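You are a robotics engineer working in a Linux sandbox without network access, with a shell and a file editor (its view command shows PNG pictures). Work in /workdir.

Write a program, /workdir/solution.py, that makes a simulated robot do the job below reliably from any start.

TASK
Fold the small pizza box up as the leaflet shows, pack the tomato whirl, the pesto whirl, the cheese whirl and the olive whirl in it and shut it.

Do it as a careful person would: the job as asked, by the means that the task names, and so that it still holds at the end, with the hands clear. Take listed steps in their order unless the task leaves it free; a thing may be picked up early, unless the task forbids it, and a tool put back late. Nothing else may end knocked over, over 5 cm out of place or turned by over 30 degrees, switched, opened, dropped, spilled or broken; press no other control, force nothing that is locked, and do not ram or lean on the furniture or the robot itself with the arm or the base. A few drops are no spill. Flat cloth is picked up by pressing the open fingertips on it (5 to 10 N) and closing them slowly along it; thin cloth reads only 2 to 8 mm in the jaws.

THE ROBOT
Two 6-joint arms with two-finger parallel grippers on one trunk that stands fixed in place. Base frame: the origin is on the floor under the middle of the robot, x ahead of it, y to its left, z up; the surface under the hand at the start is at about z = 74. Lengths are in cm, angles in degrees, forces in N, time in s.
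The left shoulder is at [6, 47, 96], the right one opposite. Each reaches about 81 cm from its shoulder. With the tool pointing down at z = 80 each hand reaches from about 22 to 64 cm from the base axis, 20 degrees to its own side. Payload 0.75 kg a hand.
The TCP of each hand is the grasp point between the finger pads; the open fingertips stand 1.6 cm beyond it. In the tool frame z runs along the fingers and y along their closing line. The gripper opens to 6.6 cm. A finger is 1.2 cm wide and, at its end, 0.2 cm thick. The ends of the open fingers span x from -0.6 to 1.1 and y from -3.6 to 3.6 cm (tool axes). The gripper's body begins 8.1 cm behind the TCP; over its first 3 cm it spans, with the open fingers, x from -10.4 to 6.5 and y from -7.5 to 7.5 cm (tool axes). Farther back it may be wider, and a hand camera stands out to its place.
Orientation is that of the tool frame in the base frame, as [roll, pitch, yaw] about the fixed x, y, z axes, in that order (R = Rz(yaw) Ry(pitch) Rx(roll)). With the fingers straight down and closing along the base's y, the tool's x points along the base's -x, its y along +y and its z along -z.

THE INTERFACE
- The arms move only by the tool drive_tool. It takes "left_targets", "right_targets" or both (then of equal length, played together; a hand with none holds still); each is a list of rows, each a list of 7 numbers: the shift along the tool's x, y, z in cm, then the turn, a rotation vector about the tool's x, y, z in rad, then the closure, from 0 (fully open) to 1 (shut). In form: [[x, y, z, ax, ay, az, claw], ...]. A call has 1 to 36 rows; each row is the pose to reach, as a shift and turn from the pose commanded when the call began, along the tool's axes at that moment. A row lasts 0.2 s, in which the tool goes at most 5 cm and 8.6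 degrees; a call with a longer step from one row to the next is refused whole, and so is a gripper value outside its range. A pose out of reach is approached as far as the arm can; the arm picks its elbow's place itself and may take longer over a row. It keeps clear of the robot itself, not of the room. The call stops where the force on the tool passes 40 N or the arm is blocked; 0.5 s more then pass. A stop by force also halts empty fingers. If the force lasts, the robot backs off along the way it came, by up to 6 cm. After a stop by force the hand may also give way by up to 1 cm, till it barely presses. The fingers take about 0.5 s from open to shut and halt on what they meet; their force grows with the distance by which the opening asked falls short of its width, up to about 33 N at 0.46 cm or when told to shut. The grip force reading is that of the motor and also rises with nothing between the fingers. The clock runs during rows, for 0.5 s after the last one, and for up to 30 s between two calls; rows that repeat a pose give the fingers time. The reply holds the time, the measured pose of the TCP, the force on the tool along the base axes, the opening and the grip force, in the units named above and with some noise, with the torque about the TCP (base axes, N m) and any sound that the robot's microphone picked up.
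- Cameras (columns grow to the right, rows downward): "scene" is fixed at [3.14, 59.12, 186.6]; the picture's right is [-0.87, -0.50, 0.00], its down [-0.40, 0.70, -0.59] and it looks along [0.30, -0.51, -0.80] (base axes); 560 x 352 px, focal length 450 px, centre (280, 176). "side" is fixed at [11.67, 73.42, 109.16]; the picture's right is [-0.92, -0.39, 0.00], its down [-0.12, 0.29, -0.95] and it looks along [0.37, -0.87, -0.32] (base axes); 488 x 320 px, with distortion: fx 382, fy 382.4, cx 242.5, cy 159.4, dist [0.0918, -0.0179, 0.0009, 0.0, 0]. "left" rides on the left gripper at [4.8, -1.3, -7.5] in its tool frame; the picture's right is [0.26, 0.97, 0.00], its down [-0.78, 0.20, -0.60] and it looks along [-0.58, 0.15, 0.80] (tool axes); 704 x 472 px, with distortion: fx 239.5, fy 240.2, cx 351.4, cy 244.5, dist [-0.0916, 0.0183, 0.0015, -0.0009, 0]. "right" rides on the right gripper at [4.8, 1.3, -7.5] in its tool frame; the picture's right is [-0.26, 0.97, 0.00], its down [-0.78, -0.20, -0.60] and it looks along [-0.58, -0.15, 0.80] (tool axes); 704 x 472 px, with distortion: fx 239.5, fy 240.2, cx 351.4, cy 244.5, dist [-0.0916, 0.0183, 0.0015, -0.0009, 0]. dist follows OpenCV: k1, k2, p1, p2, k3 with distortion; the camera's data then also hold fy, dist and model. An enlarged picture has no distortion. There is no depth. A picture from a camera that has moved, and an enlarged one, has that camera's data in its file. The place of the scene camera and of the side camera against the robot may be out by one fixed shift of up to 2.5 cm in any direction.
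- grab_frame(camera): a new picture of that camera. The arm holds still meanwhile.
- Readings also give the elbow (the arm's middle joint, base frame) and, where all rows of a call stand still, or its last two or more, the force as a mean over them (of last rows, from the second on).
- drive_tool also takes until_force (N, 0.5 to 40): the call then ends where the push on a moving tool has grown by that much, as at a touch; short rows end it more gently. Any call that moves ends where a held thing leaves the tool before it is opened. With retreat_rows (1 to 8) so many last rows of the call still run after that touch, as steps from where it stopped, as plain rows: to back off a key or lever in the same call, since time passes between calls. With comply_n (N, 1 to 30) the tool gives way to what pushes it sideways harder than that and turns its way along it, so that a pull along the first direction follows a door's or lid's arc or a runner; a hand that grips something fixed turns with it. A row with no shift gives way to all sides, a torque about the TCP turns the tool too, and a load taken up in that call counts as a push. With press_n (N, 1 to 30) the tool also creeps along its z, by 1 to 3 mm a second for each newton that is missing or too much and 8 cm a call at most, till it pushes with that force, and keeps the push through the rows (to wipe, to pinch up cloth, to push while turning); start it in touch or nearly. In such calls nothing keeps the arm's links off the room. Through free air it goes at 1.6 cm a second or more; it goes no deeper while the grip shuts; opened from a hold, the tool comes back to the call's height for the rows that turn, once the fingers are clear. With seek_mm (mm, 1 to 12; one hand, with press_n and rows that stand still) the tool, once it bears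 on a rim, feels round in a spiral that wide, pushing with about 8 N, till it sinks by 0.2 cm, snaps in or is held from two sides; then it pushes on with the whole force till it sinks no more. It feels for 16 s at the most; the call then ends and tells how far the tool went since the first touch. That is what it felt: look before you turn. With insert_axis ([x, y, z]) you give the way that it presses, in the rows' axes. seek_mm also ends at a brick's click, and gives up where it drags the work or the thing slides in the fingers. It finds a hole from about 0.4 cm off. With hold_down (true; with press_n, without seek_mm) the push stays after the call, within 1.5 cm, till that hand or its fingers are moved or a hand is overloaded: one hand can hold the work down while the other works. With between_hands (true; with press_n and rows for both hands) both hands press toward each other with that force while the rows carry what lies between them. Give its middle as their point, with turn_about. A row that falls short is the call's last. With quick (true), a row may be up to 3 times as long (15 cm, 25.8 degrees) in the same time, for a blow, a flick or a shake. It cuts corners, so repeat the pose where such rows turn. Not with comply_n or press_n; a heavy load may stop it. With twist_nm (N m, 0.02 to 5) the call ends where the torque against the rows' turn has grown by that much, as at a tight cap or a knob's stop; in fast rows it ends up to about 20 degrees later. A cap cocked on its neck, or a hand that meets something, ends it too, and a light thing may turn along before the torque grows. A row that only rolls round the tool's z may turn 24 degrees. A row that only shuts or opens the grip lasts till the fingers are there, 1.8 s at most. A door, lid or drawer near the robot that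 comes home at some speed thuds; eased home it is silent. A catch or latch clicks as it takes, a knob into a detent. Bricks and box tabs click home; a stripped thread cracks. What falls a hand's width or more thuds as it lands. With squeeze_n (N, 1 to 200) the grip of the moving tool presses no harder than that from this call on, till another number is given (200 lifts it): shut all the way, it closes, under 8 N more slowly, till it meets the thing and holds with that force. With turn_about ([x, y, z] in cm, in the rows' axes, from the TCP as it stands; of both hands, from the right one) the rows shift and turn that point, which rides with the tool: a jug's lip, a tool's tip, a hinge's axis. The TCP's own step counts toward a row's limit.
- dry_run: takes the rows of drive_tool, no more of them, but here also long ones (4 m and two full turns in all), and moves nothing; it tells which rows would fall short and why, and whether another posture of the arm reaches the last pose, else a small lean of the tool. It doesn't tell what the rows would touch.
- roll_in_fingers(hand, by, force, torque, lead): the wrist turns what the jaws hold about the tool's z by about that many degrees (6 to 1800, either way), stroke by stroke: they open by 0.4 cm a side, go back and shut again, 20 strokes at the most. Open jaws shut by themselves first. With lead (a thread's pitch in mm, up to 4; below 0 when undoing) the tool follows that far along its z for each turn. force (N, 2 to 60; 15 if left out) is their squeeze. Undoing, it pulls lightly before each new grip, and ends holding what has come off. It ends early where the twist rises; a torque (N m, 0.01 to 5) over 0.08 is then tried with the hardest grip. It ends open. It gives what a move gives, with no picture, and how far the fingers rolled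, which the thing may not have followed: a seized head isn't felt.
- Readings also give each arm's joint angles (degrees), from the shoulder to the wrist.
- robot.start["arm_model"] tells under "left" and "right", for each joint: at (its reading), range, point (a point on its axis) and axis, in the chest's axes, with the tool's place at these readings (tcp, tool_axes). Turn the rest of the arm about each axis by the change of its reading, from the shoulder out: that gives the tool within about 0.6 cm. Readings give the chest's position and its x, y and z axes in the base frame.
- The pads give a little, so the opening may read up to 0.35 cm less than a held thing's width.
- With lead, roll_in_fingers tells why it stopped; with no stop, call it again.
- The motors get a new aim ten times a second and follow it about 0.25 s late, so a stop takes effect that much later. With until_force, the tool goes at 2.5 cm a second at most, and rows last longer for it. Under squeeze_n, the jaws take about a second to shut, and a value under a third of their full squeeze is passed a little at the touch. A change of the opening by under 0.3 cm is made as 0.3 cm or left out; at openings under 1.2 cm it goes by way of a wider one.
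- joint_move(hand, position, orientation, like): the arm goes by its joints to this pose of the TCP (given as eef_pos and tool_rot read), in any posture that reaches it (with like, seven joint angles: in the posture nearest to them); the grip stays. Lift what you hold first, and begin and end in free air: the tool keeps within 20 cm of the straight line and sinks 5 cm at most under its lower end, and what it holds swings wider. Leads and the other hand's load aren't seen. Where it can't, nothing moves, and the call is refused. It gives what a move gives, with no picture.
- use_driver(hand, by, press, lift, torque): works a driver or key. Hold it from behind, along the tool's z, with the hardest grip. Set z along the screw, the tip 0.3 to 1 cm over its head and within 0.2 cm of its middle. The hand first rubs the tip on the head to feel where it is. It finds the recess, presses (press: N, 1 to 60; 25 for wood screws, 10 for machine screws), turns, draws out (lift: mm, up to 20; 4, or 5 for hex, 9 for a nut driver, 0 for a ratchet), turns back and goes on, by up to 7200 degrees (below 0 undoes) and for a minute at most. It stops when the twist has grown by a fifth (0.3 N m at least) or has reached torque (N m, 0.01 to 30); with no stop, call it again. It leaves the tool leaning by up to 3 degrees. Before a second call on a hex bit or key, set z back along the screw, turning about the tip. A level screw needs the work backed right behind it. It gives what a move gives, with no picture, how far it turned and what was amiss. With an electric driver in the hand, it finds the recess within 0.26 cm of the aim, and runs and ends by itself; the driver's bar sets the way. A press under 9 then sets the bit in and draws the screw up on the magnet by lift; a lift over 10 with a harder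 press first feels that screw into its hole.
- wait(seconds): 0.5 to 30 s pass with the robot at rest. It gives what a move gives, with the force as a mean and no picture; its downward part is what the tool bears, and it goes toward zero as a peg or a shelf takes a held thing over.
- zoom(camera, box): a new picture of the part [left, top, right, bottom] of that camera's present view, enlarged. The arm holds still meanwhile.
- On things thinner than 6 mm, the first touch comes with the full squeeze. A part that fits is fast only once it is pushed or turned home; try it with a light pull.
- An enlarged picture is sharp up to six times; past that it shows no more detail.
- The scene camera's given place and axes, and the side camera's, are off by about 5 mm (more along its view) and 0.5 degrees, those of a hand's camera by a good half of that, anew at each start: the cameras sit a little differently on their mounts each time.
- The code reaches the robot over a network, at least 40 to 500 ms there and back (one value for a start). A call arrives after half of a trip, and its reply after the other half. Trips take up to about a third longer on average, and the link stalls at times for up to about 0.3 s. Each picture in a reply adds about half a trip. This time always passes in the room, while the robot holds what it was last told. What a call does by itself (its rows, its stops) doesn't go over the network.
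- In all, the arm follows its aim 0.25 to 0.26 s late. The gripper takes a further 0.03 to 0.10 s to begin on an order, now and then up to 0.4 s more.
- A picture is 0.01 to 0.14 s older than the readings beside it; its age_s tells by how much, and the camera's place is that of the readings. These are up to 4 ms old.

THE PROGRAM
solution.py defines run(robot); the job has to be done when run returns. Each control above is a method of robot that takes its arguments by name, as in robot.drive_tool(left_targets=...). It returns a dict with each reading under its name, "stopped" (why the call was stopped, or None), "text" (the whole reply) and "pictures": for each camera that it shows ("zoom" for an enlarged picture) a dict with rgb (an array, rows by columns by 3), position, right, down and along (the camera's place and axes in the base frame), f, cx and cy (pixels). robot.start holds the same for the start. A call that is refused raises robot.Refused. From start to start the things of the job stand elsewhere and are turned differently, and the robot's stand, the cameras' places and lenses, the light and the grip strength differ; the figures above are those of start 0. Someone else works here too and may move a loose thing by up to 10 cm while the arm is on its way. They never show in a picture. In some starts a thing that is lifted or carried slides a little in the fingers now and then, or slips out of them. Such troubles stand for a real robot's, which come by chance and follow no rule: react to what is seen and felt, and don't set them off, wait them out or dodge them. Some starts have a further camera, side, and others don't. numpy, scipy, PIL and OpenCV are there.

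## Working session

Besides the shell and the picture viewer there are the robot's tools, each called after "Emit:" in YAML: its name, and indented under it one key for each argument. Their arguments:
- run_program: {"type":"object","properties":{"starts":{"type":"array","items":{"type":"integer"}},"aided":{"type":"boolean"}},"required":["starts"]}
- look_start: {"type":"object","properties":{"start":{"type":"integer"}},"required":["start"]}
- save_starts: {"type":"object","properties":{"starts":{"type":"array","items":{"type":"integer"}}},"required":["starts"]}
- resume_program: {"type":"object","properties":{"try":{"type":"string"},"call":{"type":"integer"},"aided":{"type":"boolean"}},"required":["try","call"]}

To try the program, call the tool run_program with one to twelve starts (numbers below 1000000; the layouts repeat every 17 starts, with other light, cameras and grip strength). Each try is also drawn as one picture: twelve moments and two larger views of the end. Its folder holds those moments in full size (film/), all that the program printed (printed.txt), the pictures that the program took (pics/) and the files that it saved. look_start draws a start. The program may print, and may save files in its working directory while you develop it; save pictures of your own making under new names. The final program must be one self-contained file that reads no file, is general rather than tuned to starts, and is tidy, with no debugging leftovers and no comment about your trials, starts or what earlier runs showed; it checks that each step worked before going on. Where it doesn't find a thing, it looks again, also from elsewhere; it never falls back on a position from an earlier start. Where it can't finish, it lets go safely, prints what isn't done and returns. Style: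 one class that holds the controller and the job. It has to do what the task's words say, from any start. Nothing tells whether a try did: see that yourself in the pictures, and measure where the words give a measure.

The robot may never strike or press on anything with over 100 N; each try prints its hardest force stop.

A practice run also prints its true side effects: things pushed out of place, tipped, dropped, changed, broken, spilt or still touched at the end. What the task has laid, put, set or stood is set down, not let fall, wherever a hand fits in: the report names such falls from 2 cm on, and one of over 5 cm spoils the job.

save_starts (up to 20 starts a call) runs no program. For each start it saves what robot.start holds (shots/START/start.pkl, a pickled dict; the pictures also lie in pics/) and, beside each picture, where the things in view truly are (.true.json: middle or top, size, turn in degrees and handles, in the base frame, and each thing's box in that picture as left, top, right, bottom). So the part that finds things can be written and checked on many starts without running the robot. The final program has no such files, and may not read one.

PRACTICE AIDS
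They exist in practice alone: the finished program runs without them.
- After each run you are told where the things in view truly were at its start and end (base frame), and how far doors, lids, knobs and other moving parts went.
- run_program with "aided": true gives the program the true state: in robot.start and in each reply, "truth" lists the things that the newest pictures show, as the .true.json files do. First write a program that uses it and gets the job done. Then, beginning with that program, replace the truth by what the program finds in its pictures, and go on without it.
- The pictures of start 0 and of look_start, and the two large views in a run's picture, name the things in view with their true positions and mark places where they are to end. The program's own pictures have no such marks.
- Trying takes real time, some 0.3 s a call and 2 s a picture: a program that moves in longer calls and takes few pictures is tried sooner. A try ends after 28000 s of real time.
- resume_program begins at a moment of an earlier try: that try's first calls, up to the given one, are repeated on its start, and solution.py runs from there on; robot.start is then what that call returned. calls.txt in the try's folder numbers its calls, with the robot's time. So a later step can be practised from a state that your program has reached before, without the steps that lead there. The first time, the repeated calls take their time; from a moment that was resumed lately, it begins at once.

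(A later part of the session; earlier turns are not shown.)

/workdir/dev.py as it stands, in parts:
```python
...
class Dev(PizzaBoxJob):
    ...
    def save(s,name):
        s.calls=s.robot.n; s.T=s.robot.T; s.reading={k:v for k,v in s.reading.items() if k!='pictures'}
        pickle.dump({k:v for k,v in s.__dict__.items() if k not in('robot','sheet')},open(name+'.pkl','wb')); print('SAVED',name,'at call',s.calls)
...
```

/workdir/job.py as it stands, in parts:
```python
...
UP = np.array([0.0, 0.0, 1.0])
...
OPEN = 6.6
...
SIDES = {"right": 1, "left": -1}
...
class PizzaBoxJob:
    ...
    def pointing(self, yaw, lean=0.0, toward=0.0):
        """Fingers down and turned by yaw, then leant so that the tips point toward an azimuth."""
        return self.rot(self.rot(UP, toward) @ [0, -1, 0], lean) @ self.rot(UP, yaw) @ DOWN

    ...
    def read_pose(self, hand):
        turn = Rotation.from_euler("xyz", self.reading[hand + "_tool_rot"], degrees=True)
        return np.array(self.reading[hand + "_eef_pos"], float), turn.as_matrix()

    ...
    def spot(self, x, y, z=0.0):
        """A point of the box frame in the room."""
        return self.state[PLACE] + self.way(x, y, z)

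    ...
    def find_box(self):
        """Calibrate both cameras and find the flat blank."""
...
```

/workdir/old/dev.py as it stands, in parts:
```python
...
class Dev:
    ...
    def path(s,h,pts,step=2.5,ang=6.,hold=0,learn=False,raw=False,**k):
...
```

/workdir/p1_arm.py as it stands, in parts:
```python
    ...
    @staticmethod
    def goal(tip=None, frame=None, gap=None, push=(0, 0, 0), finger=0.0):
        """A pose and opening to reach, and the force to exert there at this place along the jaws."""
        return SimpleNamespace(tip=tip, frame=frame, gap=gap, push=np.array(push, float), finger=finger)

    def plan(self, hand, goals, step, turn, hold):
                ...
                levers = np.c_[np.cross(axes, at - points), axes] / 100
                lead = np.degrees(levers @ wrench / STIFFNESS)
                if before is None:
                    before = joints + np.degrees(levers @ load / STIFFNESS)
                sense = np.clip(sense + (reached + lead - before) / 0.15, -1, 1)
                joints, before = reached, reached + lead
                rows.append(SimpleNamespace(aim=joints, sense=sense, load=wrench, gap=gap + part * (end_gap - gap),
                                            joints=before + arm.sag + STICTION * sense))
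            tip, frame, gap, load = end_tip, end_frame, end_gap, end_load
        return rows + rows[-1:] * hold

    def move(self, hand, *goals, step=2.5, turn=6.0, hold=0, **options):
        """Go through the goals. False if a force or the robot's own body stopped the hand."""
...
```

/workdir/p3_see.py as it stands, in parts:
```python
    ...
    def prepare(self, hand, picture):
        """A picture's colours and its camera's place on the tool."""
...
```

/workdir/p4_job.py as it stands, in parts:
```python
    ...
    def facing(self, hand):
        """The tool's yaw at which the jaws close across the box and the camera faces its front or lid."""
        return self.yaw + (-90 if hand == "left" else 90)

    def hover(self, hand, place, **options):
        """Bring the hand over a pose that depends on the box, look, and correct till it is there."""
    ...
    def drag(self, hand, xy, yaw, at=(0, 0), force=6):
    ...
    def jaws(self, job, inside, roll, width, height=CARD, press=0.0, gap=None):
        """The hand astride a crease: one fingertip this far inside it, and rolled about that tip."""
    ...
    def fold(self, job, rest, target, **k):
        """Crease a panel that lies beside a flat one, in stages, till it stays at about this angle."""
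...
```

```bash
cd /workdir; cat p3_see.py p4_job.py p9_tail.py; cat dev.py; cat solution.py; cat build.sh
```

```text
    # ------------------------------------------------------------------ seeing

    def take(self, hand):
        """A new picture of a hand's camera."""
        self.reading = self.robot.grab_frame(camera=hand)
        return self.prepare(hand, self.reading["pictures"][hand])

    def prepare(self, hand, picture):
        """A picture's colours and its camera's place on the tool."""
        tcp, frame = self.read_pose(hand)
        joints = self.joints(hand)
        tip, frame = self.forward(hand, joints)[:2]
        axes = Rotation.from_matrix(np.array([picture[key] for key in ("right", "down", "along")]).T).as_matrix()
        logs = np.log(cv2.GaussianBlur(picture["rgb"].astype(np.float32), (0, 0), 0.7) + 6)
        view = SimpleNamespace(
            hand=hand, joints=joints, rgb=picture["rgb"], gap=self.opening(hand), size=np.array(logs.shape[1::-1]),
            seat=(np.array(picture["position"]) - tip) @ frame + TIP, sight=frame.T @ axes,
            focal=np.array([picture["f"], picture.get("fy") or picture["f"]]),
            centre=np.array([picture["cx"], picture["cy"]], float),
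            lens=np.zeros(5) if picture.get("dist") is None else np.array(picture["dist"], float),
            light=logs.mean(2), warm=logs[..., 0] - logs[..., 2])
        view.warm -= np.clip(np.median(view.warm[-60:, np.r_[:90, -90:0]]), -0.2, 0.2)
        view.card = np.clip((view.warm - 0.2) / 0.12, 0, 1)
        view.free = 1 - cv2.dilate(self.dark_parts(view) | self.own_fingers(view), np.ones((7, 7)))
        view.layers = np.dstack([view.light, view.warm, view.card, view.free]).astype(np.float32)
        return view

    @staticmethod
    def dark_parts(view):
        """Broad, dark and colourless patches: the arms and the tray."""
        dark = ((np.abs(cv2.blur(view.warm, (3, 3))) < 0.17) & (view.light < np.log(95))).astype(np.uint8)
        dark = cv2.morphologyEx(dark, cv2.MORPH_OPEN, np.ones((3, 3)))
        dark = cv2.morphologyEx(dark, cv2.MORPH_CLOSE, np.ones((5, 5)))
        count, patches = cv2.connectedComponents(dark)
        broad = np.zeros(count, np.uint8)
        broad[np.unique(patches[cv2.morphologyEx(dark, cv2.MORPH_OPEN, np.ones((15, 15))) > 0])] = 1
        return broad[patches]

    def own_fingers(self, view):
        mask = np.zeros(view.light.shape, np.uint8)
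        camera = self.on_tool(view, self.arms[view.hand].mount)
        for sign in (1, -1):
            outer, first, second, inner = self.project(view, camera, (FINGER + [0, view.gap / 2, 0]) * [1, sign, 1])
            wedge = [first + 700 * self.unit(outer - first), first, second, second + 700 * self.unit(inner - second)]
            cv2.fillConvexPoly(mask, np.round(wedge).astype(np.int32), 1)
        return mask

    def on_tool(self, view, mount):
        return view.seat + mount[:3], self.rot(mount[3:]) @ view.sight

    def camera(self, view, state):
        """Where the camera truly was, its axes, and the points and axes of the joints that carried it."""
        tip, frame, points, axes = self.forward(view.hand, view.joints + state[OFFSETS[view.hand]])
        seat, sight = self.on_tool(view, self.arms[view.hand].mount)
        return tip + frame @ (seat - TIP), frame @ sight, points, axes

    @staticmethod
    def project(view, camera, points):
        local = (points - camera[0]) @ camera[1]
        depth = np.maximum(local[..., 2], 0.05)
        x, y = local[..., 0] / depth, local[..., 1] / depth
        k1, k2, p1, p2, k3 = view.lens
        r = np.minimum(x * x + y * y, 6)
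        bent = [x * k + 2 * p1 * x * y + p2 * (r + 2 * x * x), y * k + p1 * (r + 2 * y * y) + 2 * p2 * x * y]
        return np.stack(bent, -1) * view.focal + view.centre

    @staticmethod
    def sample(layer, pixels):
        pixels = np.clip(pixels, -9, 9999).astype(np.float32)
        return cv2.remap(layer, pixels[..., 0], pixels[..., 1], cv2.INTER_LINEAR)

    def find_mount(self, view):
        """How the camera sits on the hand, from the outlines of the two open fingers."""
        points, tangents = [], []
        for sign in (1, -1):
            corners = (FINGER + [0, view.gap / 2, 0]) * [1, sign, 1]
            for start, end, count in zip(corners, corners[1:], (10, 4, 10)):
                points += [start + (k + 1) / (count + 1) * (end - start) for k in range(count)]
                tangents += [sign * (end - start)] * count
        points, tangents = np.array(points), np.array(tangents)
        grey, doubt, best = np.exp(view.light), np.array([0.35, 0.35, 0.45, 0.3, 0.3, 0.3]), (-1, None)
        for attempt in range(8):
            mount = self.random.normal(0, doubt) * (attempt > 0)
            for reach in (20, 14, 8, 5, 3, 2):
                pixels = self.project(view, self.on_tool(view, mount), points)
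                along = self.unit(self.project(view, self.on_tool(view, mount), points + 0.01 * tangents) - pixels)
                normal, steps = along[:, ::-1] * [-1, 1], np.arange(-reach, reach + 0.1, 0.25)
                profile = self.sample(grey, pixels[:, None] + steps[:, None] * normal[:, None])
                rise = (profile[:, 4:] - profile[:, :-4]) / (profile[:, :-4] + 20)
                miss, strength = steps[2:-2][rise.argmax(1)], np.clip(rise.max(1) / 0.15, 0, 1)
                slope = np.array([((self.project(view, self.on_tool(view, mount + 0.01 * unit), points) - pixels)
                                   * normal).sum(1) * 100 for unit in np.eye(6)]).T
                step = np.zeros(6)
                for _ in range(4):
                    weight = strength / (1 + ((slope @ step - miss) / (0.3 * reach)) ** 2)
                    step = np.linalg.solve(slope.T @ (slope * weight[:, None]) + np.diag(doubt ** -2),
                                           slope.T @ (weight * miss) - mount / doubt ** 2)
                mount = mount + step
            best = max(best, (weight.mean(), mount), key=lambda fit: fit[0])
        return best

    def edges(self, view, state, panels, reach):
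        """Where these panels' edges should show, and how much like an edge the picture is across each."""
        rim, camera = self.rim, self.camera(view, state)
        turns, shifts = self.panel_frames(state)
        eye = np.einsum("pij,pi->pj", turns, camera[0] - shifts)
        face = CARD * (eye[:, 2] > CARD / 2)
        fold = np.where(rim.fold >= 0, state[FOLDS][rim.fold], 0)
        i = np.flatnonzero(panels[rim.panel] & ((rim.fold < 0) | (fold > 25)))
        own = rim.panel[i]
        inset = face[own] / 2 * np.tan(np.radians(np.clip(fold[i], 0, 130)) / 2)
        flat = rim.point[i] + face[own, None] * UP - inset[:, None] * rim.out[i]
        points = np.einsum("nij,nj->ni", turns[own], flat) + shifts[own]
        pixels = self.project(view, camera, points)
        local = (points[None] - shifts[:, None]) @ turns - eye[:, None]
        part = (face - eye[:, 2])[:, None] / (local[..., 2] + 1e-9)
        hidden = self.panel_at(eye[:, None] + part[..., None] * local) == np.arange(len(turns))[:, None]
        hidden &= (part > 0) & ((1 - part) * np.linalg.norm(points - camera[0], axis=1) > 0.25)
        shown = ~hidden.any(0) & ((pixels > 4) & (pixels < view.size - 5)).all(1)
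        if shown.sum() < 2:
            return None
        i, own, points, pixels = i[shown], own[shown], points[shown], pixels[shown]
        moves = np.stack([self.project(view, camera, points + 0.01 * unit) - pixels for unit in np.eye(3)], 2) * 100
        along = np.einsum("nij,njk,nk->ni", moves, turns[own], rim.along[i]) * rim.length[i, None]
        normal = self.unit(along)[:, ::-1] * [1, -1]
        slope = np.einsum("ni,nij->nj", normal, moves)
        outward = np.sign(np.einsum("nj,njk,nk->n", slope, turns[own], rim.out[i]))[:, None]
        normal, slope, steps = normal * outward, slope * outward, np.arange(-reach - 3, reach + 4)
        line = pixels[:, None] + steps[:, None] * normal[:, None]
        profile = sum(self.sample(view.layers, line + k * along[:, None]) for k in (-0.3, 0, 0.3)) / 3
        change = np.linalg.norm(profile[:, 2:, :2] - profile[:, :-2, :2], axis=2) / 0.1
        middle = change[:, 2:-2]
        peak = np.clip(middle / (np.maximum(change[:, 1:-3], change[:, 3:-1]) + 1e-6), 0, 1) ** 4
        free = np.minimum(profile[:, :-6, 3], profile[:, 6:, 3]) > 0.99
        like = middle ** 2 / (1 + middle ** 2) * peak * (0.1 + 0.9 * profile[:, :-6, 2]) * free
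        return SimpleNamespace(own=own, points=points, pixels=pixels, slope=slope, like=like, steps=steps[3:-3],
                               weight=np.clip(np.linalg.norm(along, axis=1) / 10, 0, 1), free=free[:, reach],
                               camera=camera, turns=turns, shifts=shifts)

    def agreement(self, view, state, panels, blur=1.5):
        """The evidence for these panels being there, and how much of their edges is in view."""
        edges = self.edges(view, state, panels, int(2 * blur) + 1)
        if edges is None:
            return 0.0, 0.0
        found = (edges.like * np.exp(-0.5 * (edges.steps / blur) ** 2)).max(1)
        weight = edges.weight * edges.free
        return (weight * (found - 0.3)).sum(), weight.sum()

    def refine(self, view, state, panels, blurs):
        """Pull the model's edges onto the picture's, against what was known before."""
        prior = information = np.linalg.inv(self.spread)
        for blur in blurs:
            edges = self.edges(view, state, panels, int(2.5 * blur) + 1)
            if edges is None:
                break
            odds = edges.like * np.exp(-0.5 * (edges.steps / blur) ** 2)
            total = odds.sum(1) + 1e-9
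            miss = odds @ edges.steps / total
            scatter = odds @ edges.steps ** 2 / total - miss ** 2
            weight = 0.3 * edges.weight * total / (total + 0.3) / (scatter + 0.15 * blur ** 2 + 1)

            def swing(pivots, axes):
                arms = np.cross(edges.points[:, None] - pivots, edges.slope[:, None])
                return np.radians((arms * axes).sum(2))

            creases = np.einsum("pij,pj->pi", edges.turns, self.crease) + edges.shifts
            hinges = np.einsum("pij,pj->pi", edges.turns, self.hinge)
            slope = np.zeros((len(miss), len(state)))
            slope[:, OFFSETS[view.hand]] = -swing(*edges.camera[2:])
            slope[:, PLACE] = edges.slope
            slope[:, TURN] = swing(state[PLACE], np.eye(3))
            slope[:, FOLDS] = swing(creases, hinges) * self.carried[edges.own]
            step = np.zeros(len(state))
            for _ in range(3):
                robust = weight / (1 + ((slope @ step - miss) / (blur + 0.5)) ** 2)
                information = slope.T @ (slope * robust[:, None]) + prior
                step = np.linalg.solve(information, slope.T @ (robust * miss) + prior @ (self.state - state))
            state = state + step
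        return state, information

    def surprise(self, state):
        change = state - self.state
        return change @ np.linalg.solve(self.spread, change)

    def fit(self, view, starts=()):
        """Update the estimate from a picture. False if the box isn't found where it is expected."""
        doubts = np.sqrt(np.diag(self.spread)[FOLDS])
        loose = doubts > 6
        firm = ~self.carried[:, loose].any(1)
        everything = np.ones(len(loose), bool)
        if not len(starts):
            root = np.linalg.cholesky(self.spread)
            starts = [self.state + root @ self.random.normal(0, 1.2, len(root)) * (k > 0) for k in range(10)]
        fits = []
        for k, start in enumerate(starts):
            start = np.r_[start[:FOLDS.start], self.state[FOLDS]]
            state = self.refine(view, start, firm, (16, 12, 9, 6, 4, 3, 2))[0]
            evidence, amount = self.agreement(view, state, firm)
            fits.append((evidence - 0.3 * self.surprise(state), state))
            if k >= 1 and max(fit[0] for fit in fits) > max(0.45 * amount, 25):
                break
        state = max(fits, key=lambda fit: fit[0])[1]
        for _ in range(2 if loose.sum() > 1 else 1):
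            for i in np.flatnonzero(loose):
                later = loose & self.carried[:, i] & (np.arange(len(loose)) != i)
                panels = self.carried[:, i] & ~self.carried[:, later].any(1)
                mean = self.state[FOLDS][i]
                angles = np.arange(max(mean - 3 * doubts[i], -60 if i in self.ears else 0), min(mean + 3 * doubts[i], 180), 2.5)
                scores = []
                for angle in angles:
                    state[FOLDS.start + i] = angle
                    scores.append(self.agreement(view, state, panels, 2.5)[0] - 0.3 * ((angle - mean) / doubts[i]) ** 2)
                state[FOLDS.start + i] = angles[np.argmax(scores)]
        state, information = self.refine(view, state, everything, (3, 2.5, 2, 1.5, 1.2))
        evidence, amount = self.agreement(view, state, everything)
        self.last_fit = state, evidence, amount, self.surprise(state)
        if evidence < max(8, 0.2 * amount):
            return False
        self.state, self.spread = state, np.linalg.inv(information)
        return True

    @property
    def ears(self):
        return [i for name, i in self.index.items() if name.endswith("ear")]

    def candidates(self, view, reach, swing):
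        """Likely places of the box around the expected one, by the card's colour in and around its outline."""
        upright = np.r_[self.state[:12], 0, 0, self.state[PLACE][2], 0, 0, 0, self.state[FOLDS]]
        turns, shifts = self.panel_frames(upright)
        rim, pick = self.rim, np.flatnonzero(self.rim.fold < 0)[::3]
        points, signs = [], []
        for offset in (-1.2, 1.2):
            flat, own = rim.point[pick] + offset * rim.out[pick], rim.panel[pick]
            placed = np.einsum("nij,nj->ni", turns[own], flat) + shifts[own]
            keep = (self.panel_at(flat) < 0) & (placed[:, 2] < shifts[0][2] + 1) if offset > 0 else own >= 0
            points.append(placed[keep])
            signs.append(np.full(keep.sum(), -np.sign(offset) / max(keep.sum(), 1)))
        points, signs = np.vstack(points), np.concatenate(signs)
        card = view.card * np.clip((0.95 - view.warm) / 0.15, 0, 1)
        layer = cv2.GaussianBlur(((2 * card - 1) * view.free).astype(np.float32), (0, 0), 3)
        grid = np.arange(-reach, reach + 0.1, 1.5)
        places = np.stack(np.meshgrid(grid, grid, [0.0]), -1).reshape(-1, 3) + [*self.state[PLACE][:2], 0]
        camera, found = self.camera(view, self.state), []
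        for yaw in self.yaw + np.arange(-swing, swing + 0.1, 6):
            pixels = self.project(view, camera, points @ self.rot(UP, yaw).T + places[:, None])
            scores = self.sample(layer, pixels) @ signs
            found.append((scores.max(), *places[scores.argmax(), :2], yaw))
        starts = []
        for _, x, y, yaw in sorted(found, reverse=True)[:8]:
            starts.append(self.state.copy())
            starts[-1][[PLACE.start, PLACE.start + 1, TURN.stop - 1]] = x, y, yaw
        return starts

    def look(self, hand):
        """Look at the box from where the hand is; if it has been moved, search for it."""
        view = self.take(hand)
        self.spread[OFFSETS[hand], OFFSETS[hand]] += np.diag([0.1, 0.1, 0.15, 0.3, 0.3, 0.2]) ** 2
        self.disturb(0.05, 0.2, 0.1)
        if self.fit(view):
            return True
        self.disturb(8, 20)
        return self.fit(view, self.candidates(view, 12, 36))

    def find_box(self):
        """Calibrate both cameras and find the flat blank."""
        views = [self.prepare(hand, self.reading["pictures"][hand]) for hand in HANDS]
        for view in views:
            self.arms[view.hand].mount = self.find_mount(view)[1]
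        self.state[TURN] = 0, 0, 180
        view = self.prepare("left", self.reading["pictures"]["left"])
        return self.fit(view, self.candidates(view, 27, 177))

    # ------------------------------------------------------------------ handling

    def facing(self, hand):
        """The tool's yaw at which the jaws close across the box and the camera faces its front or lid."""
        return self.yaw + (-90 if hand == "left" else 90)

    def hover(self, hand, place, **options):
        """Bring the hand over a pose that depends on the box, look, and correct till it is there."""
        for _ in range(4):
            goal = place()
            if not self.settle(hand, goal.tip, goal.frame, goal.gap, within=0.6, **options):
                raise Stuck(f"the {hand} hand is blocked")
            if not self.look(hand):
                raise Stuck("the box isn't to be seen")
            if np.linalg.norm(place().tip - self.pose(hand)[0]) < 1.5:
                return

    def drag(self, hand, xy, yaw, at=(0, 0), force=6):
        for _ in range(4):
            self.hover(hand, lambda: self.goal(self.spot(*at, 8), self.pointing(self.facing(hand)), OPEN))
            shift, turn = np.r_[xy - self.state[PLACE][:2], 0], self.wrap(yaw - self.yaw)
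            if np.linalg.norm(shift) < 1.2 and abs(turn) < 4:
                return
            frame = self.pointing(self.facing(hand))
            self.settle(hand, self.spot(*at, 1.2), frame)
            start = self.spot(*at, CARD)
            self.move(hand, self.goal(start), self.goal(push=-force * UP), step=0.5)
            self.state[PLACE] += shift
            self.state[TURN.stop - 1] += turn
            self.move(hand, self.goal(self.spot(*at, CARD), self.pointing(self.facing(hand)), push=-force * UP), step=0.7, turn=3)
            self.note('drag', hand)
            self.move(hand, self.goal(), self.goal(self.spot(*at, 8)))
            self.disturb(0.5 + 0.2 * np.linalg.norm(shift), 3 + 0.3 * abs(turn))

    def note(self, *a):
        pass

    def jaws(self, job, inside, roll, width, height=CARD, press=0.0, gap=None):
        """The hand astride a crease: one fingertip this far inside it, and rolled about that tip."""
        inward = -self.way(*self.outward[self.index[job.panel]])
        toward = np.degrees(np.arctan2(inward[1], inward[0]))
        across = -inward * np.cos(np.radians(roll)) + UP * np.sin(np.radians(roll))
        tip = self.spot(*job.at, height) + inside * inward + width / 2 * across
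        return self.goal(tip, self.pointing(toward + 90 * job.outer, -roll, toward), width if gap is None else gap,
                         -press * UP, -job.outer * width / 2 * (roll > -4))

    def span(self, job, inside, angle, roll):
        """The opening at which the outer finger touches the panel."""
        angle, roll, radius = np.radians(angle), np.radians(roll), np.linspace(0, job.width, 60)
        x = -radius * np.cos(angle) - CARD / 2 * np.sin(angle) - inside
        z = radius * np.sin(angle) - CARD / 2 * (1 + np.cos(angle))
        across, up = z * np.sin(roll) - x * np.cos(roll), x * np.sin(roll) + z * np.cos(roll)
        return across[up >= 0].max() if (up >= 0).any() else across[-1]

    def prise(self, job, roll=50, squeeze=8, press=15):
        """Raise a flat or low panel: pinch its edge against a fingertip on its neighbour and roll the hand."""
        hand, angle = job.hand, np.radians(self.angle(job.panel))
        edge, rise = job.width * np.cos(angle), max(job.width * np.sin(angle) - CARD / 2, 0)
        inside = OPEN - edge - 0.5
        if rise < 0.5:
            goal = self.jaws(job, inside, -7, OPEN, 1.8)
            self.settle(hand, goal.tip, goal.frame)
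            self.move(hand, self.jaws(job, inside, -7, OPEN, 0.8, press=4), step=0.5)
            self.note('touch', hand, job)
            inside += 0.6
            first = -3
            self.move(hand, self.jaws(job, inside, -5, OPEN, 0.55, press=2), self.jaws(job, inside, first, OPEN, press=press), step=0.3, turn=2)
        else:
            first = 0
            goal = self.jaws(job, inside, 0, OPEN, 1.5)
            self.settle(hand, goal.tip, goal.frame)
            self.move(hand, self.jaws(job, inside, 0, OPEN), self.jaws(job, inside, 0, OPEN, press=press), step=0.5)
        self.note('down', hand, job)
        self.move(hand, self.jaws(job, inside, first, min(inside + edge, OPEN), press=press, gap=0), hold=3, squeeze_n=squeeze)
        self.note('shut', hand, job)
        reach, goals = self.opening(hand) - edge, []
        for lean in np.linspace(first, roll, 7)[1:]:
            along = min(rise + reach * np.sin(np.radians(lean)), job.width)
            width = np.sqrt(job.width ** 2 - along ** 2) + reach * np.cos(np.radians(lean))
            goals.append(self.jaws(job, inside, lean, width, press=press, gap=0))
        for k in (0, 2, 4):
            self.move(hand, *goals[k:k + 2], turn=3)
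            self.note('roll', hand, job)
        width = self.opening(hand)
        self.arms[hand].gap = width
        self.move(hand, self.jaws(job, inside, roll - 5, OPEN, press=press / 3), self.jaws(job, inside, 10, OPEN, press=2),
                  self.jaws(job, inside, 5, OPEN, 2), self.jaws(job, inside, 0, OPEN, 7), squeeze_n=200)
        return roll + np.degrees(np.arcsin(along / job.width)), width

    def bend(self, job, target, most=40, squeeze=20, press=15, hold=0):
        """Fold a steep panel over: one fingertip holds its neighbour down while the other closes on it."""
        hand, angle = job.hand, self.angle(job.panel)
        inside = min(OPEN - job.width * np.cos(np.radians(angle)) - 0.7, job.width + 0.3)
        goal = self.jaws(job, inside, 0, OPEN, 1.5)
        self.settle(hand, goal.tip, goal.frame)
        self.move(hand, self.jaws(job, inside, 0, OPEN), self.jaws(job, inside, 0, OPEN, press=press), step=0.5)
        self.note('down', hand, job)
        goals = []
        for bent in np.linspace(angle, target, 16):
            roll = np.clip(0.8 * (bent - max(angle, 65)), 0, most)
            goals.append(self.jaws(job, inside, roll, self.span(job, inside, bent, roll), press=press))
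        for k in range(0, 16, 4):
            self.move(hand, *goals[k:k + 4], turn=4, hold=1, squeeze_n=squeeze)
            self.note('bend', hand, job)
        if hold:
            self.robot.wait(seconds=hold)
        self.move(hand, *goals[::-3], self.jaws(job, inside, 0, OPEN, press=2), self.jaws(job, inside, 0, OPEN, 7))

    def fold(self, job, rest, target, **k):
        """Crease a panel that lies beside a flat one, in stages, till it stays at about this angle."""
        for _ in range(8):
            self.hover(job.hand, lambda: self.jaws(job, 1.5, 0, OPEN, 7))
            angle = self.angle(job.panel)
            if angle >= rest:
                return
            if angle < 40:
                reached = self.prise(job)[0]
            else:
                reached = min(target, 135 if angle < 60 else 180)
                self.bend(job, reached, **k)
            self.expect(job.panel, (max(0.6 * reached - 8, angle) + angle) / 2, 15)
            self.disturb()
        raise Stuck(f"the {job.panel} doesn't stay up")

def run(robot):
    PizzaBoxJob(robot).run()
import os,sys,pickle,time,traceback
os.environ.setdefault('OPENBLAS_NUM_THREADS','1')
from job import *
np.set_printoptions(suppress=True,precision=2,linewidth=220)
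NM={'front wall':'front','wall top':'top','inner wall':'inner','back wall':'back','lid flap':'flap','right lid wing':'right wing','left lid wing':'left wing'}
def short(n): return ''.join(w[0] for w in n.split()) if ' ' in n else n[:2]
class Link:
    def __init__(s,r,n=0): s.r=r; s.start=r.start; s.n=n; s.T={}; s.fresh={}; s.note(r.start); s.Refused=r.Refused
    def note(s,o):
        s.fresh={}
        for t in o.get('truth',[]):
            n=t['name'].replace('small pizza box','').strip(); s.fresh[NM.get(n,n) or 'box']=t
        s.T.update(s.fresh)
    def __getattr__(s,k):
        f=getattr(s.r,k)
        def g(**a):
            o=f(**a); s.n+=1; s.note(o)
            ex=[l[:170] for l in o['text'].split('\n') if not l.startswith(('left_','right_','time_s','chest','left joints','right joints','stops so far'))]
            if ex and k=='drive_tool': print('   !!',s.n,ex)
            return o
        return g
class Dev(PizzaBoxJob):
    def __init__(s,robot,state=None):
        if not getattr(robot,'offline',0): sys.stdout=open('log.txt','w',buffering=1)
        if state:
            s.__dict__.update(pickle.load(open(state if state[0]=='/' else '/workdir/runs/'+state,'rb'))); s.robot=Link(robot,s.calls); s.robot.T={**s.T,**s.robot.T}; s.build_blank()
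        else: super().__init__(Link(robot))
        s.dump=True
    def save(s,name):
        s.calls=s.robot.n; s.T=s.robot.T; s.reading={k:v for k,v in s.reading.items() if k!='pictures'}
        pickle.dump({k:v for k,v in s.__dict__.items() if k not in('robot','sheet')},open(name+'.pkl','wb')); print('SAVED',name,'at call',s.calls)
    def tr(s,fresh=False):
        T=s.robot.fresh if fresh else s.robot.T; b=T.get('box')
        return (f"{b['centre'][0]},{b['centre'][1]},{b['yaw']%360:.0f} {b['tilt'] or ''} " if b else '')+' '.join(f"{short(n)}={t['now']:.0f}" for n,t in T.items() if 'now' in t and abs(t['now'])>1.5 and n in s.robot.fresh)
    def draw(s,view,state):
        im=view.rgb.copy(); e=s.edges(view,state,np.ones(15,bool),3)
        if e:
            for uv,l,f in zip(e.pixels,e.like.max(1),e.free):
                if f: cv2.circle(im,tuple(np.round(uv*8).astype(int)),10,(0,255,0) if l>.35 else (255,0,0),-1,cv2.LINE_AA,3)
        return im
    def fit(s,view,starts=()):
        pri=(s.state.copy(),s.spread.copy()); t=time.time(); ok=super().fit(view,starts); st,ev,am,su=s.last_fit; T=s.robot.fresh
        b=s.robot.T.get('box'); e=f"({st[12]-b['centre'][0]:.1f},{st[13]-b['centre'][1]:.1f},{s.wrap(st[17]-b['yaw']):.0f})" if b else ''
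        sd=np.sqrt(np.diag(s.spread))
        a=' '.join(f"{short(n)}={st[18+i]:.0f}"+(f"/{T[n]['now']:.0f}" if n in T else '')+(f"~{sd[18+i]:.0f}" if sd[18+i]>4 else '') for n,i in s.index.items() if i and(pri[1][18+i,18+i]>36 or(n in T and abs(T[n]['now']-st[18+i])>4)))
        print(f" {s.robot.n} look {view.hand[0]} {'ok' if ok else 'FAIL'} {ev:.0f}/{am:.0f} s{su:.0f} box {st[12]:.1f},{st[13]:.1f},{st[17]:.0f} err{e} {a}")
        if s.dump:
            cv2.imwrite(f'v{s.robot.n:03d}.jpg',s.draw(view,st)[:,:,::-1])
            pickle.dump((pri,starts,{k:v for k,v in s.reading.items() if k!='pictures'},view.hand,{h:a.mount for h,a in s.arms.items()},T),open(f'v{s.robot.n:03d}.pk','wb'))
        return ok
    def snap(s,name,p=None,r=10,cam='side'):
        if not hasattr(s,'cams'): s.cams={}
        if cam not in s.cams: s.cams[cam]={k:v for k,v in s.robot.grab_frame(camera=cam)['pictures'][cam].items()}
        c=s.cams[cam]; d=(s.spot(0,0,3) if p is None else p)-c['position']; z=d@c['along']; u=c['cx']+c['f']*(d@c['right'])/z; v=c['cy']+c['f']*(d@c['down'])/z; w=c['f']*r/z; H,W=c['rgb'].shape[:2]
        o=s.robot.zoom(camera=cam,box=[int(x) for x in np.clip([u-1.5*w,v-w,u+1.5*w,v+w],0,[W,H,W,H])]); cv2.imwrite(name+'.png',o['pictures']['zoom']['rgb'][:,:,::-1])
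def guard(f):
    def run(robot):
        try: f(robot)
        except Exception as e: print(''.join(l for l in traceback.format_exc().splitlines(True) if '^^' not in l and '~~' not in l)[-700:])
    return run
class Off:
    offline=1; Refused=Exception
    def __init__(s,n):
        import json
        s.start=pickle.load(open(f'/workdir/shots/{n}/start.pkl','rb')); s.start['truth']=[t for c in s.start['pictures'] for t in json.load(open(f'/workdir/shots/{n}/pics/000_{c}.true.json'))['things']]
def note(s,tag,h,job=None):
    tip,R=s.pose(h); a=s.arms[h]; aim=s.forward(h,a.aim+s.state[OFFSETS[h]])[0]; w=s.opening(h); B=s.rot(UP,s.yaw)
    print(f"   {s.robot.n} {tag} {h[0]} at {(tip-s.state[PLACE])@B} err {(tip-aim)@B} w {w}/{a.gap:.1f} gf {s.reading[h+'_grip_force']:.0f} F {np.round(s.reading[h+'_force']).astype(int)} | {s.tr()}")
Dev.note=note
import sys
sys.path.insert(0,'/workdir')
from dev import *
@guard
def run(robot):
    d=Dev(robot); d.find_box()
    d.hover('left',lambda:d.goal(d.spot(0,0,16),d.pointing(d.facing('left')-45,15,-45)))
    d.drag('left',(39,16),180)
    for side,k in SIDES.items():
        job=SimpleNamespace(hand='left',panel=side+' side',at=(8.15*k,-2),outer=k,width=5.1)
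        d.fold(job,74,146,hold=20*(k<0))
        d.save('s'+side)
cat /workdir/p0_head.py /workdir/p1_arm.py /workdir/p2_box.py /workdir/p3_see.py /workdir/p4_job.py /workdir/p9_tail.py > /workdir/job.py
```

View /workdir/start0/pics/000_scene.png

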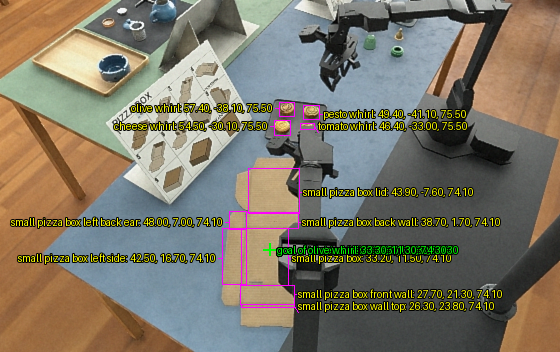

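```bash
cd /workdir; ls pics old runs; ls runs/023_start7 runs/023_start7/pics; cat runs/023_start7/calls.txt; cat runs/023_start7/pics/001*.json | head -60
```

```text
old:
dev.py
geo.py
kin.py
lib0.py
prim.py
t1.py
t2.py
topv.py
vis.py

pics:
g.png
g2.png
m.png
m1.png
o.png
top.png

runs:
002_start0
003_start1
004_start1
005_start1
006_start4
007_start4
008_start7
009_start7
010_start1
011_start7
012_start7
013_start7
014_start7
015_start7
016_start7
017_start7
018_start7
019_start7
020_start7
021_start7
022_start7
023_start7
runs/023_start7:
calls.txt
film
film.png
pics
printed.txt
solution.py
v000.jpg
v000.pk

runs/023_start7/pics:
000_left.json
000_left.png
000_right.json
000_right.png
000_scene.json
000_scene.png
000_side.json
000_side.png
002_left.json
002_left.png
1 3.5 s drive_tool
2 3.8 s grab_framecat: 'runs/023_start7/pics/001*.json': No such file or directory
```

```bash
cd /workdir; python3 - <<'E'
s=open('p3_see.py').read()
s=s.replace('''        self.reading = self.robot.grab_frame(camera=hand)
        return self.prepare(hand, self.reading["pictures"][hand])''','''        return self.prepare(hand, self.robot.grab_frame(camera=hand)["pictures"][hand])''')
s=s.replace('''        tcp, frame = self.read_pose(hand)
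        joints = self.joints(hand)
        tip, frame = self.forward''','''        joints = self.joints(hand)
        tip, frame = self.forward''')
open('p3_see.py','w').write(s)
s=open('dev.py').read()
s=s.replace("if not getattr(robot,'offline',0):","if not isinstance(robot,Off):")
open('dev.py','w').write(s)
E
sh build.sh
cat > lg <<'E'
#!/bin/sh
# show the log of the latest (or n-th last) run
d=$(ls -d /workdir/runs/*/ | tail -${1:-1} | head -1); echo $d; cut -c1-${2:-200} $d/log.txt
E
chmod +x lg; cat mont.py
```

```text
import sys,cv2,glob,numpy as np
d=sorted(glob.glob('/workdir/runs/*'))[-1] if sys.argv[1]=='-' else glob.glob('/workdir/runs/'+sys.argv[1]+'*')[0]
fs=[f for p in sys.argv[4:] for f in sorted(glob.glob(d+'/'+p))]
n=int(sys.argv[2]);w=int(sys.argv[3]);h=int(w*.65);ims=[]
for f in fs:
    im=cv2.resize(cv2.imread(f),(w,h),interpolation=cv2.INTER_AREA); cv2.putText(im,f.split('/')[-1][:-4],(4,14),0,.5,(0,255,255),1); ims.append(im)
ims+=[ims[0]*0]*(-len(ims)%n)
cv2.imwrite('/workdir/pics/m.png',np.vstack([np.hstack(ims[i:i+n]) for i in range(0,len(ims),n)])); print(d,len(fs))
```

Emit:
run_program:
  starts: [7]
  aided: true

```text
start 7: the program ran to its end; ended at 209 s after 128 calls; force stops 7, the hardest at 41 N; side effects: none; picture: runs/024_start7/film.png
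truly, at the start (base frame, cm): small pizza box middle [41.1, 7.8, 74.1], turned -177.0 degrees; tomato whirl middle [35.7, -35.6, 75.5], turned -81.0 degrees; small pizza box inside top [41.1, 7.7, 74.3], turned -177.0 degrees; pesto whirl middle [37.1, -44.1, 75.5], turned -11.0 degrees; cheese whirl middle [44.2, -34.2, 75.5], turned 59.0 degrees; olive whirl middle [45.6, -42.7, 75.5], turned 129.0 degrees; small pizza box right back ear middle [31.0, -3.9, 74.1], turned to 0.0 degrees (shut 90.0, open 0.0); small pizza box right side middle [30.4, 7.3, 74.1], turned to -0.0 degrees (shut 90.0, open 0.0); small pizza box back wall middle [41.7, -3.4, 74.1], turned to -0.0 degrees (shut 90.0, open 0.0); small pizza box right lid wing middle [32.6, -14.9, 74.1], turned to 0.0 degrees (shut 90.0, open 0.0); small pizza box lid middle [42.2, -14.1, 74.1], turned to 0.0 degrees (shut 90.0, open 0.0); small pizza box right front ear middle [29.8, 18.5, 74.1], turned to -0.0 degrees (shut 90.0, open 0.0); small pizza box left back ear middle [52.4, -2.8, 74.1], turned to 0.0 degrees (shut 90.0, open 0.0); small pizza box front wall middle [40.5, 19.0, 74.1], turned to -0.0 degrees (shut 90.0, open 0.0); small pizza box left side middle [51.8, 8.4, 74.1], turned to -0.0 degrees (shut 90.0, open 0.0); small baking tray middle [40.7, -39.2, 74.5], turned -81.0 degrees
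truly, at the end (base frame, cm): small pizza box middle [44.6, 14.6, 74.1], turned -179.0 degrees; tomato whirl middle [35.7, -35.6, 75.5], turned -81.0 degrees; small pizza box inside top [44.6, 14.4, 74.3], turned -179.0 degrees; pesto whirl middle [37.1, -44.1, 75.5], turned -11.0 degrees; cheese whirl middle [44.2, -34.2, 75.5], turned 59.0 degrees; olive whirl middle [45.6, -42.7, 75.5], turned 129.0 degrees; small pizza box right side middle [35.9, 14.4, 76.6], turned to 76.1 degrees (shut 90.0, open 0.0); small pizza box right front ear middle [35.6, 25.7, 76.6], turned to -1.1 degrees (shut 90.0, open 0.0); small pizza box right back ear middle [36.0, 3.3, 76.6], turned to -1.1 degrees (shut 90.0, open 0.0); small pizza box front wall middle [44.4, 25.8, 74.2], turned to 0.2 degrees (shut 90.0, open 0.0); small pizza box wall top middle [44.4, 28.7, 74.2], turned to -0.1 degrees (shut 90.0, open 0.0); small pizza box back wall middle [44.8, 3.3, 74.1], turned to -0.0 degrees (shut 90.0, open 0.0); small pizza box inner wall middle [44.4, 31.5, 74.2], turned to -0.0 degrees (shut 90.0, open 0.0); small pizza box left side middle [55.3, 14.7, 74.2], turned to 0.2 degrees (shut 90.0, open 0.0); small pizza box left front ear middle [55.1, 26.0, 74.2], turned to 0.3 degrees (shut 90.0, open 0.0); small pizza box left back ear middle [55.5, 3.6, 74.2], turned to 0.6 degrees (shut 90.0, open 0.0)
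truly, parts that move: small pizza box right back ear turns from 90 (shut) to 0 (open) degrees: 0 at the start, -1.3 to 0.4 on the way, -1.1 at the end; small pizza box right side turns from 90 (shut) to 0 (open) degrees: -0 at the start, -0 to 134.2 on the way, 76.1 at the end; small pizza box back wall turns from 90 (shut) to 0 (open) degrees: -0 at the start, -0 to 0.1 on the way, -0 at the end; small pizza box right lid wing turns from 90 (shut) to 0 (open) degrees: 0 at the start, 0 to 0.5 on the way, 0.5 at the end; small pizza box lid turns from 90 (shut) to 0 (open) degrees: 0 at the start, 0 to 0 on the way, 0 at the end; small pizza box right front ear turns from 90 (shut) to 0 (open) degrees: -0 at the start, -1.3 to 0.1 on the way, -1.1 at the end; small pizza box left back ear turns from 90 (shut) to 0 (open) degrees: 0 at the start, 0 to 0.6 on the way, 0.6 at the end; small pizza box front wall turns from 90 (shut) to 0 (open) degrees: -0 at the start, -0 to 0.3 on the way, 0.2 at the end
```

```bash
cd /workdir; ./lg
```

```text
/workdir/runs/024_start7/
 0 look l ok 60/113 s0 box 40.7,7.6,182 err(-0.4,-0.2,-1) 
 2 look l ok 72/117 s0 box 40.8,7.5,182 err(-0.3,-0.3,-1) 
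 4 look l ok 52/88 s0 box 40.8,7.5,182 err(-0.3,-0.3,-1) 
   9 drag l at [0.19 0.4  0.38] err [0.19 0.4  0.08] w 6.6/6.6 gf 0 F [  9 -12   2] | 39.7,14.3,183  
 12 look l ok 45/77 s1 box 39.3,14.0,183 err(-0.4,-0.3,-0) 
 14 look l ok 54/88 s0 box 39.3,14.0,183 err(-0.4,-0.3,-0) 
   19 drag l at [-0.23  0.3   0.38] err [-0.23  0.3   0.08] w 6.59/6.6 gf 0 F [ 10 -13   0] | 39.6,15.5,183  
 24 look l ok 51/86 s1 box 39.3,15.2,183 err(-0.4,-0.3,-0) 
 26 look l ok 37/59 s0 box 39.3,15.2,183 err(-0.4,-0.3,-0) 
   30 touch l at [10.38 -1.94  0.54] err [-0.05  0.06  0.15] w 6.6/6.6 gf 0 F [-1  2 13] | 39.7,15.5,183  
   31 down l at [10.07 -1.97  0.18] err [0.22 0.03 0.05] w 6.6/6.6 gf 0 F [-10   8  32] | 39.7,15.5,183  
   32 shut l at [ 9.94 -1.86  0.21] err [0.09 0.14 0.08] w 6.37/0.0 gf 7 F [-10   8  33] | 39.6,15.5,183  
   !! 33 ['stopped in row 6 (left hand): the force on the tool passed its limit at 40 N (the readings are from after the stop); the commanded pose is now the measured one']
   33 roll l at [ 9.82 -1.81  0.99] err [0. 0. 0.] w 6.24/0.0 gf 5 F [ 6 -5  4] | 39.8,15.5,183  rs=15
   34 roll l at [ 7.79 -2.14  0.88] err [-1.35 -0.14 -1.06] w 1.72/0.0 gf 0 F [-2  2 22] | 39.5,15.7,183  rs=2
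   35 roll l at [ 7.96 -2.54  0.39] err [-0.47 -0.54 -2.14] w 0.0/0.0 gf 6 F [-9  3 20] | 38.6,16.0,184  rs=2
 39 look l ok 35/59 s2 box 40.3,15.0,183 err(-0.4,-0.3,-0) rs=3/3~4
   43 touch l at [10.67 -2.23  0.53] err [ 0.25 -0.23  0.13] w 6.6/6.6 gf 1 F [-1  0 15] | 40.7,15.3,183  rs=3
   44 down l at [10.01 -2.09  0.21] err [ 0.17 -0.09  0.08] w 6.57/6.6 gf 0 F [-7  9 28] | 40.7,15.3,183  rs=3
   45 shut l at [ 9.93 -2.1   0.23] err [ 0.09 -0.1   0.11] w 6.41/0.0 gf 7 F [-8  9 30] | 40.7,15.3,183  rs=3
   46 roll l at [ 9.7  -2.11  1.29] err [ 0.09 -0.11  0.18] w 6.25/0.0 gf 6 F [-10  10  29] | 40.7,15.3,183  rs=25
   47 roll l at [ 9.27 -2.1   2.05] err [ 0.13 -0.1   0.1 ] w 5.86/0.0 gf 6 F [-14   9  29] | 40.7,15.3,183  rs=47
   48 roll l at [ 8.56 -2.06  2.59] err [ 0.15 -0.06  0.06] w 5.42/0.0 gf 5 F [-18  10  30] | 40.7,15.3,183  rs=67
 53 look l ok 28/101 s1 box 40.6,14.9,184 err(-0.5,-0.4,-1) rs=31/30
   57 down l at [10.32 -2.46  0.45] err [ 0.6  -0.46  0.15] w 6.6/6.6 gf 1 F [ 8 -7 21] | 41.1,15.3,185  rs=30
   58 shut l at [ 9.89 -2.61  0.41] err [ 0.43 -0.61  0.11] w 5.46/0.0 gf 2 F [-1  6 19] | 40.9,15.3,184  rs=30
   59 roll l at [ 9.58 -2.54  1.17] err [ 0.61 -0.54  0.11] w 4.96/0.0 gf 6 F [-7  8 22] | 40.9,15.3,184  rs=52
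   60 roll l at [ 9.1  -2.6   1.74] err [ 0.6  -0.6   0.07] w 4.53/0.0 gf 6 F [-15  11  22] | 40.9,15.3,184  rs=73
   61 roll l at [ 8.06 -2.61  1.57] err [ 0.17 -0.61 -0.48] w 2.68/0.0 gf 1 F [-5  1 15] | 40.9,15.3,184  rs=111
 66 look l ok 31/92 s1 box 40.7,14.9,184 err(-0.4,-0.3,-0) rs=54/55
   70 down l at [ 9.11 -2.42  0.4 ] err [ 0.55 -0.42  0.1 ] w 6.6/6.6 gf 0 F [ 7 -8 19] | 41.2,15.1,184  rs=55
   71 bend l at [ 8.67 -2.54  0.6 ] err [ 0.87 -0.54  0.12] w 5.1/5.1 gf 0 F [-10  11  22] | 40.9,15.2,184  rs=57
   72 bend l at [ 8.14 -2.55  1.31] err [ 0.79 -0.55  0.19] w 4.53/4.5 gf 0 F [-16  12  26] | 40.9,15.2,184  rs=80
   73 bend l at [ 7.28 -2.57  1.55] err [ 0.59 -0.57  0.11] w 3.26/3.7 gf 0 F [-19  12  25] | 40.9,15.2,184  rs=108
   74 bend l at [ 6.93 -2.61  1.12] err [ 0.87 -0.61  0.15] w 1.91/2.1 gf 0 F [-23  11  28] | 40.9,15.2,184  rs=123
   !! 75 ['stopped in row 3 (left hand): the force on the tool passed its limit at 41 N (the readings are from after the stop); the commanded pose is now the measured one']
 78 look l ok 45/98 s4 box 42.5,14.6,182 err(-0.4,-0.3,-0) rs=64/65
 80 look l ok 40/92 s0 box 42.5,14.5,182 err(-0.4,-0.4,-0) 
   84 down l at [ 7.89 -1.88  0.4 ] err [0.08 0.12 0.1 ] w 6.6/6.6 gf 0 F [ 13 -11  30] | 42.9,14.9,182  rs=65
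   85 bend l at [ 7.42 -1.95  0.99] err [0.19 0.05 0.1 ] w 5.48/5.6 gf 0 F [-9  8 28] | 42.7,14.9,182  rs=75
   86 bend l at [ 6.82 -1.99  1.67] err [0.24 0.01 0.19] w 4.86/4.8 gf 0 F [-14  10  30] | 42.7,14.9,182  rs=96
   87 bend l at [ 5.89 -1.98  1.44] err [0.09 0.02 0.06] w 3.04/3.4 gf 0 F [-18  11  33] | 42.7,14.9,182  rs=124
   !! 88 ['stopped in row 5 (left hand): the force on the tool passed its limit at 40 N (the readings are from after the stop); the commanded pose is now the measured one']
   88 bend l at [ 5.71 -1.95  1.39] err [0. 0. 0.] w 2.23/2.1 gf 2 F [0 0 2] | 42.9,14.9,182  rs=132
 93 look l ok 46/98 s0 box 42.5,14.6,182 err(-0.4,-0.4,-0) rs=72/74
   97 down l at [ 7.56 -2.19  0.45] err [ 0.45 -0.19  0.15] w 6.47/6.6 gf 2 F [ 13 -14  22] | 42.9,15.0,182  rs=74
   98 bend l at [ 7.21 -2.36  1.  ] err [ 0.62 -0.36  0.12] w 5.64/5.7 gf 0 F [-12  10  24] | 42.8,15.0,182  rs=76
   99 bend l at [ 6.59 -2.38  1.59] err [ 0.61 -0.38  0.16] w 4.87/4.9 gf 0 F [-16  10  25] | 42.8,15.0,182  rs=98
   100 bend l at [ 5.69 -2.36  1.59] err [ 0.46 -0.36  0.1 ] w 3.33/3.7 gf 0 F [-21  12  27] | 42.8,15.0,182  rs=122
   !! 101 ['stopped in row 5 (left hand): the force on the tool passed its limit at 40 N (the readings are from after the stop); the commanded pose is now the measured one']
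   101 bend l at [ 5.54 -2.35  1.31] err [0. 0. 0.] w 2.54/2.5 gf 0 F [11 -6  4] | 42.9,15.0,182  rs=133
   !! 102 ['stopped in row 5 (left hand): the force on the tool passed its limit at 40 N (the readings are from after the stop); the commanded pose is now the measured one']
 106 look l ok 44/97 s1 box 43.4,14.4,181 err(-0.5,-0.3,-0) rs=73/75
   110 down l at [ 7.61 -2.49  0.39] err [ 0.59 -0.49  0.09] w 6.6/6.6 gf 1 F [ 9 -7 21] | 43.8,14.7,181  rs=75
   111 bend l at [ 7.27 -2.52  0.95] err [ 0.77 -0.52  0.08] w 5.67/5.7 gf 0 F [-12  10  23] | 43.6,14.8,181  rs=76
   112 bend l at [ 6.6  -2.59  1.55] err [ 0.7  -0.59  0.13] w 4.85/4.9 gf 0 F [-16  12  24] | 43.6,14.8,181  rs=98
   113 bend l at [ 5.72 -2.56  1.52] err [ 0.57 -0.56  0.01] w 3.33/3.8 gf 0 F [-23  16  27] | 43.6,14.8,181  rs=124
   !! 114 ['stopped in row 2 (left hand): the force on the tool passed its limit at 40 N (the readings are from after the stop); the commanded pose is now the measured one']
   114 bend l at [ 5.62 -2.64  1.51] err [0. 0. 0.] w 2.97/3.1 gf 1 F [ 3 -4  2] | 43.6,14.8,181  rs=128
 119 look l ok 44/91 s0 box 43.7,14.4,181 err(-0.4,-0.3,-0) rs=74/75
   123 down l at [ 7.58 -2.36  0.38] err [ 0.61 -0.35  0.08] w 6.52/6.6 gf 2 F [ 8 -8 23] | 44.3,14.6,181  rs=75
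   124 bend l at [ 7.17 -2.38  1.  ] err [ 0.72 -0.38  0.13] w 5.56/5.7 gf 0 F [-6  7 24] | 44.2,14.7,181  rs=76
   125 bend l at [ 6.61 -2.47  1.61] err [ 0.75 -0.47  0.19] w 5.0/4.9 gf 0 F [-17  12  25] | 44.2,14.7,181  rs=94
   126 bend l at [ 5.74 -2.43  1.56] err [ 0.62 -0.43  0.05] w 3.37/3.8 gf 0 F [-17  11  26] | 44.2,14.7,181  rs=120
   !! 127 ['stopped in row 5 (left hand): the force on the tool passed its limit at 40 N (the readings are from after the stop); the commanded pose is now the measured one']
   127 bend l at [ 5.39 -2.44  1.31] err [0. 0. 0.] w 2.49/2.6 gf 0 F [13 -7  3] | 44.2,14.7,181  rs=134
Traceback (most recent call last):
  File "/workdir/dev.py", line 58, in run
    try: f(robot)
  File "solution.py", line 11, in run
    d.fold(job,74,146,hold=20*(k<0))
  File "/workdir/job.py", line 702, in fold
    raise Stuck(f"the {job.panel} doesn't stay up")
job.Stuck: the right side doesn't stay up
```

```bash
cd /workdir; python3 - <<'E'
s=open('p1_arm.py').read()
s=s.replace('''def goal(tip=None, frame=None, gap=None, push=(0, 0, 0), finger=0.0):
        """A pose and opening to reach, and the force to exert there at this place along the jaws."""
        return SimpleNamespace(tip=tip, frame=frame, gap=gap, push=np.array(push, float), finger=finger)''','''def goal(tip=None, frame=None, gap=None, push=(0, 0, 0), finger=0.0, rest=0):
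        """A pose and opening to reach, the force to exert there at this place along the jaws, and rows to stay."""
        return SimpleNamespace(tip=tip, frame=frame, gap=gap, push=np.array(push, float), finger=finger, rest=rest)''')
s=s.replace('''            tip, frame, gap, load = end_tip, end_frame, end_gap, end_load
''','''            rows += rows[-1:] * goal.rest
            tip, frame, gap, load = end_tip, end_frame, end_gap, end_load
''')
open('p1_arm.py','w').write(s)
s=open('p4_job.py').read()
s=s.replace("press=0.0, gap=None):","press=0.0, gap=None, rest=0):").replace("-press * UP, -job.outer * width / 2 * (roll > -4))","-press * UP, -job.outer * width / 2 * (roll > -4), rest)")
s=s.replace("self.move(hand, self.jaws(job, inside, 0, OPEN), self.jaws(job, inside, 0, OPEN, press=press), step=0.5)","self.move(hand, self.jaws(job, inside, 0, OPEN, press=1, rest=2), self.jaws(job, inside, 0, OPEN, press=press), step=0.5)")
s=s.replace("squeeze=8, press=15):","squeeze=8, press=10):").replace("squeeze=20, press=15, hold=0","squeeze=20, press=6, hold=0")
open('p4_job.py','w').write(s)
s=open('dev.py').read()
s=s.replace("if ex and k=='drive_tool': print('   !!',s.n,ex)","if ex and k=='drive_tool': print('   !!',s.n,[e[:110] for e in ex])")
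open('dev.py','w').write(s)
E
sh build.sh
cat > solution.py <<'E'
import sys
sys.path.insert(0,'/workdir')
from dev import *
@guard
def run(robot):
    d=Dev(robot); d.find_box()
    d.hover('left',lambda:d.goal(d.spot(0,0,16),d.pointing(d.facing('left')-45,15,-45)))
    d.drag('left',(39,16),180); d.save('drag')
    for side,k in SIDES.items():
        job=SimpleNamespace(hand='left',panel=side+' side',at=(8.15*k,-2),outer=k,width=5.1)
        d.fold(job,76,148,hold=20*(k<0))
        d.save('s'+side)
E
```

```text
(no output)
```

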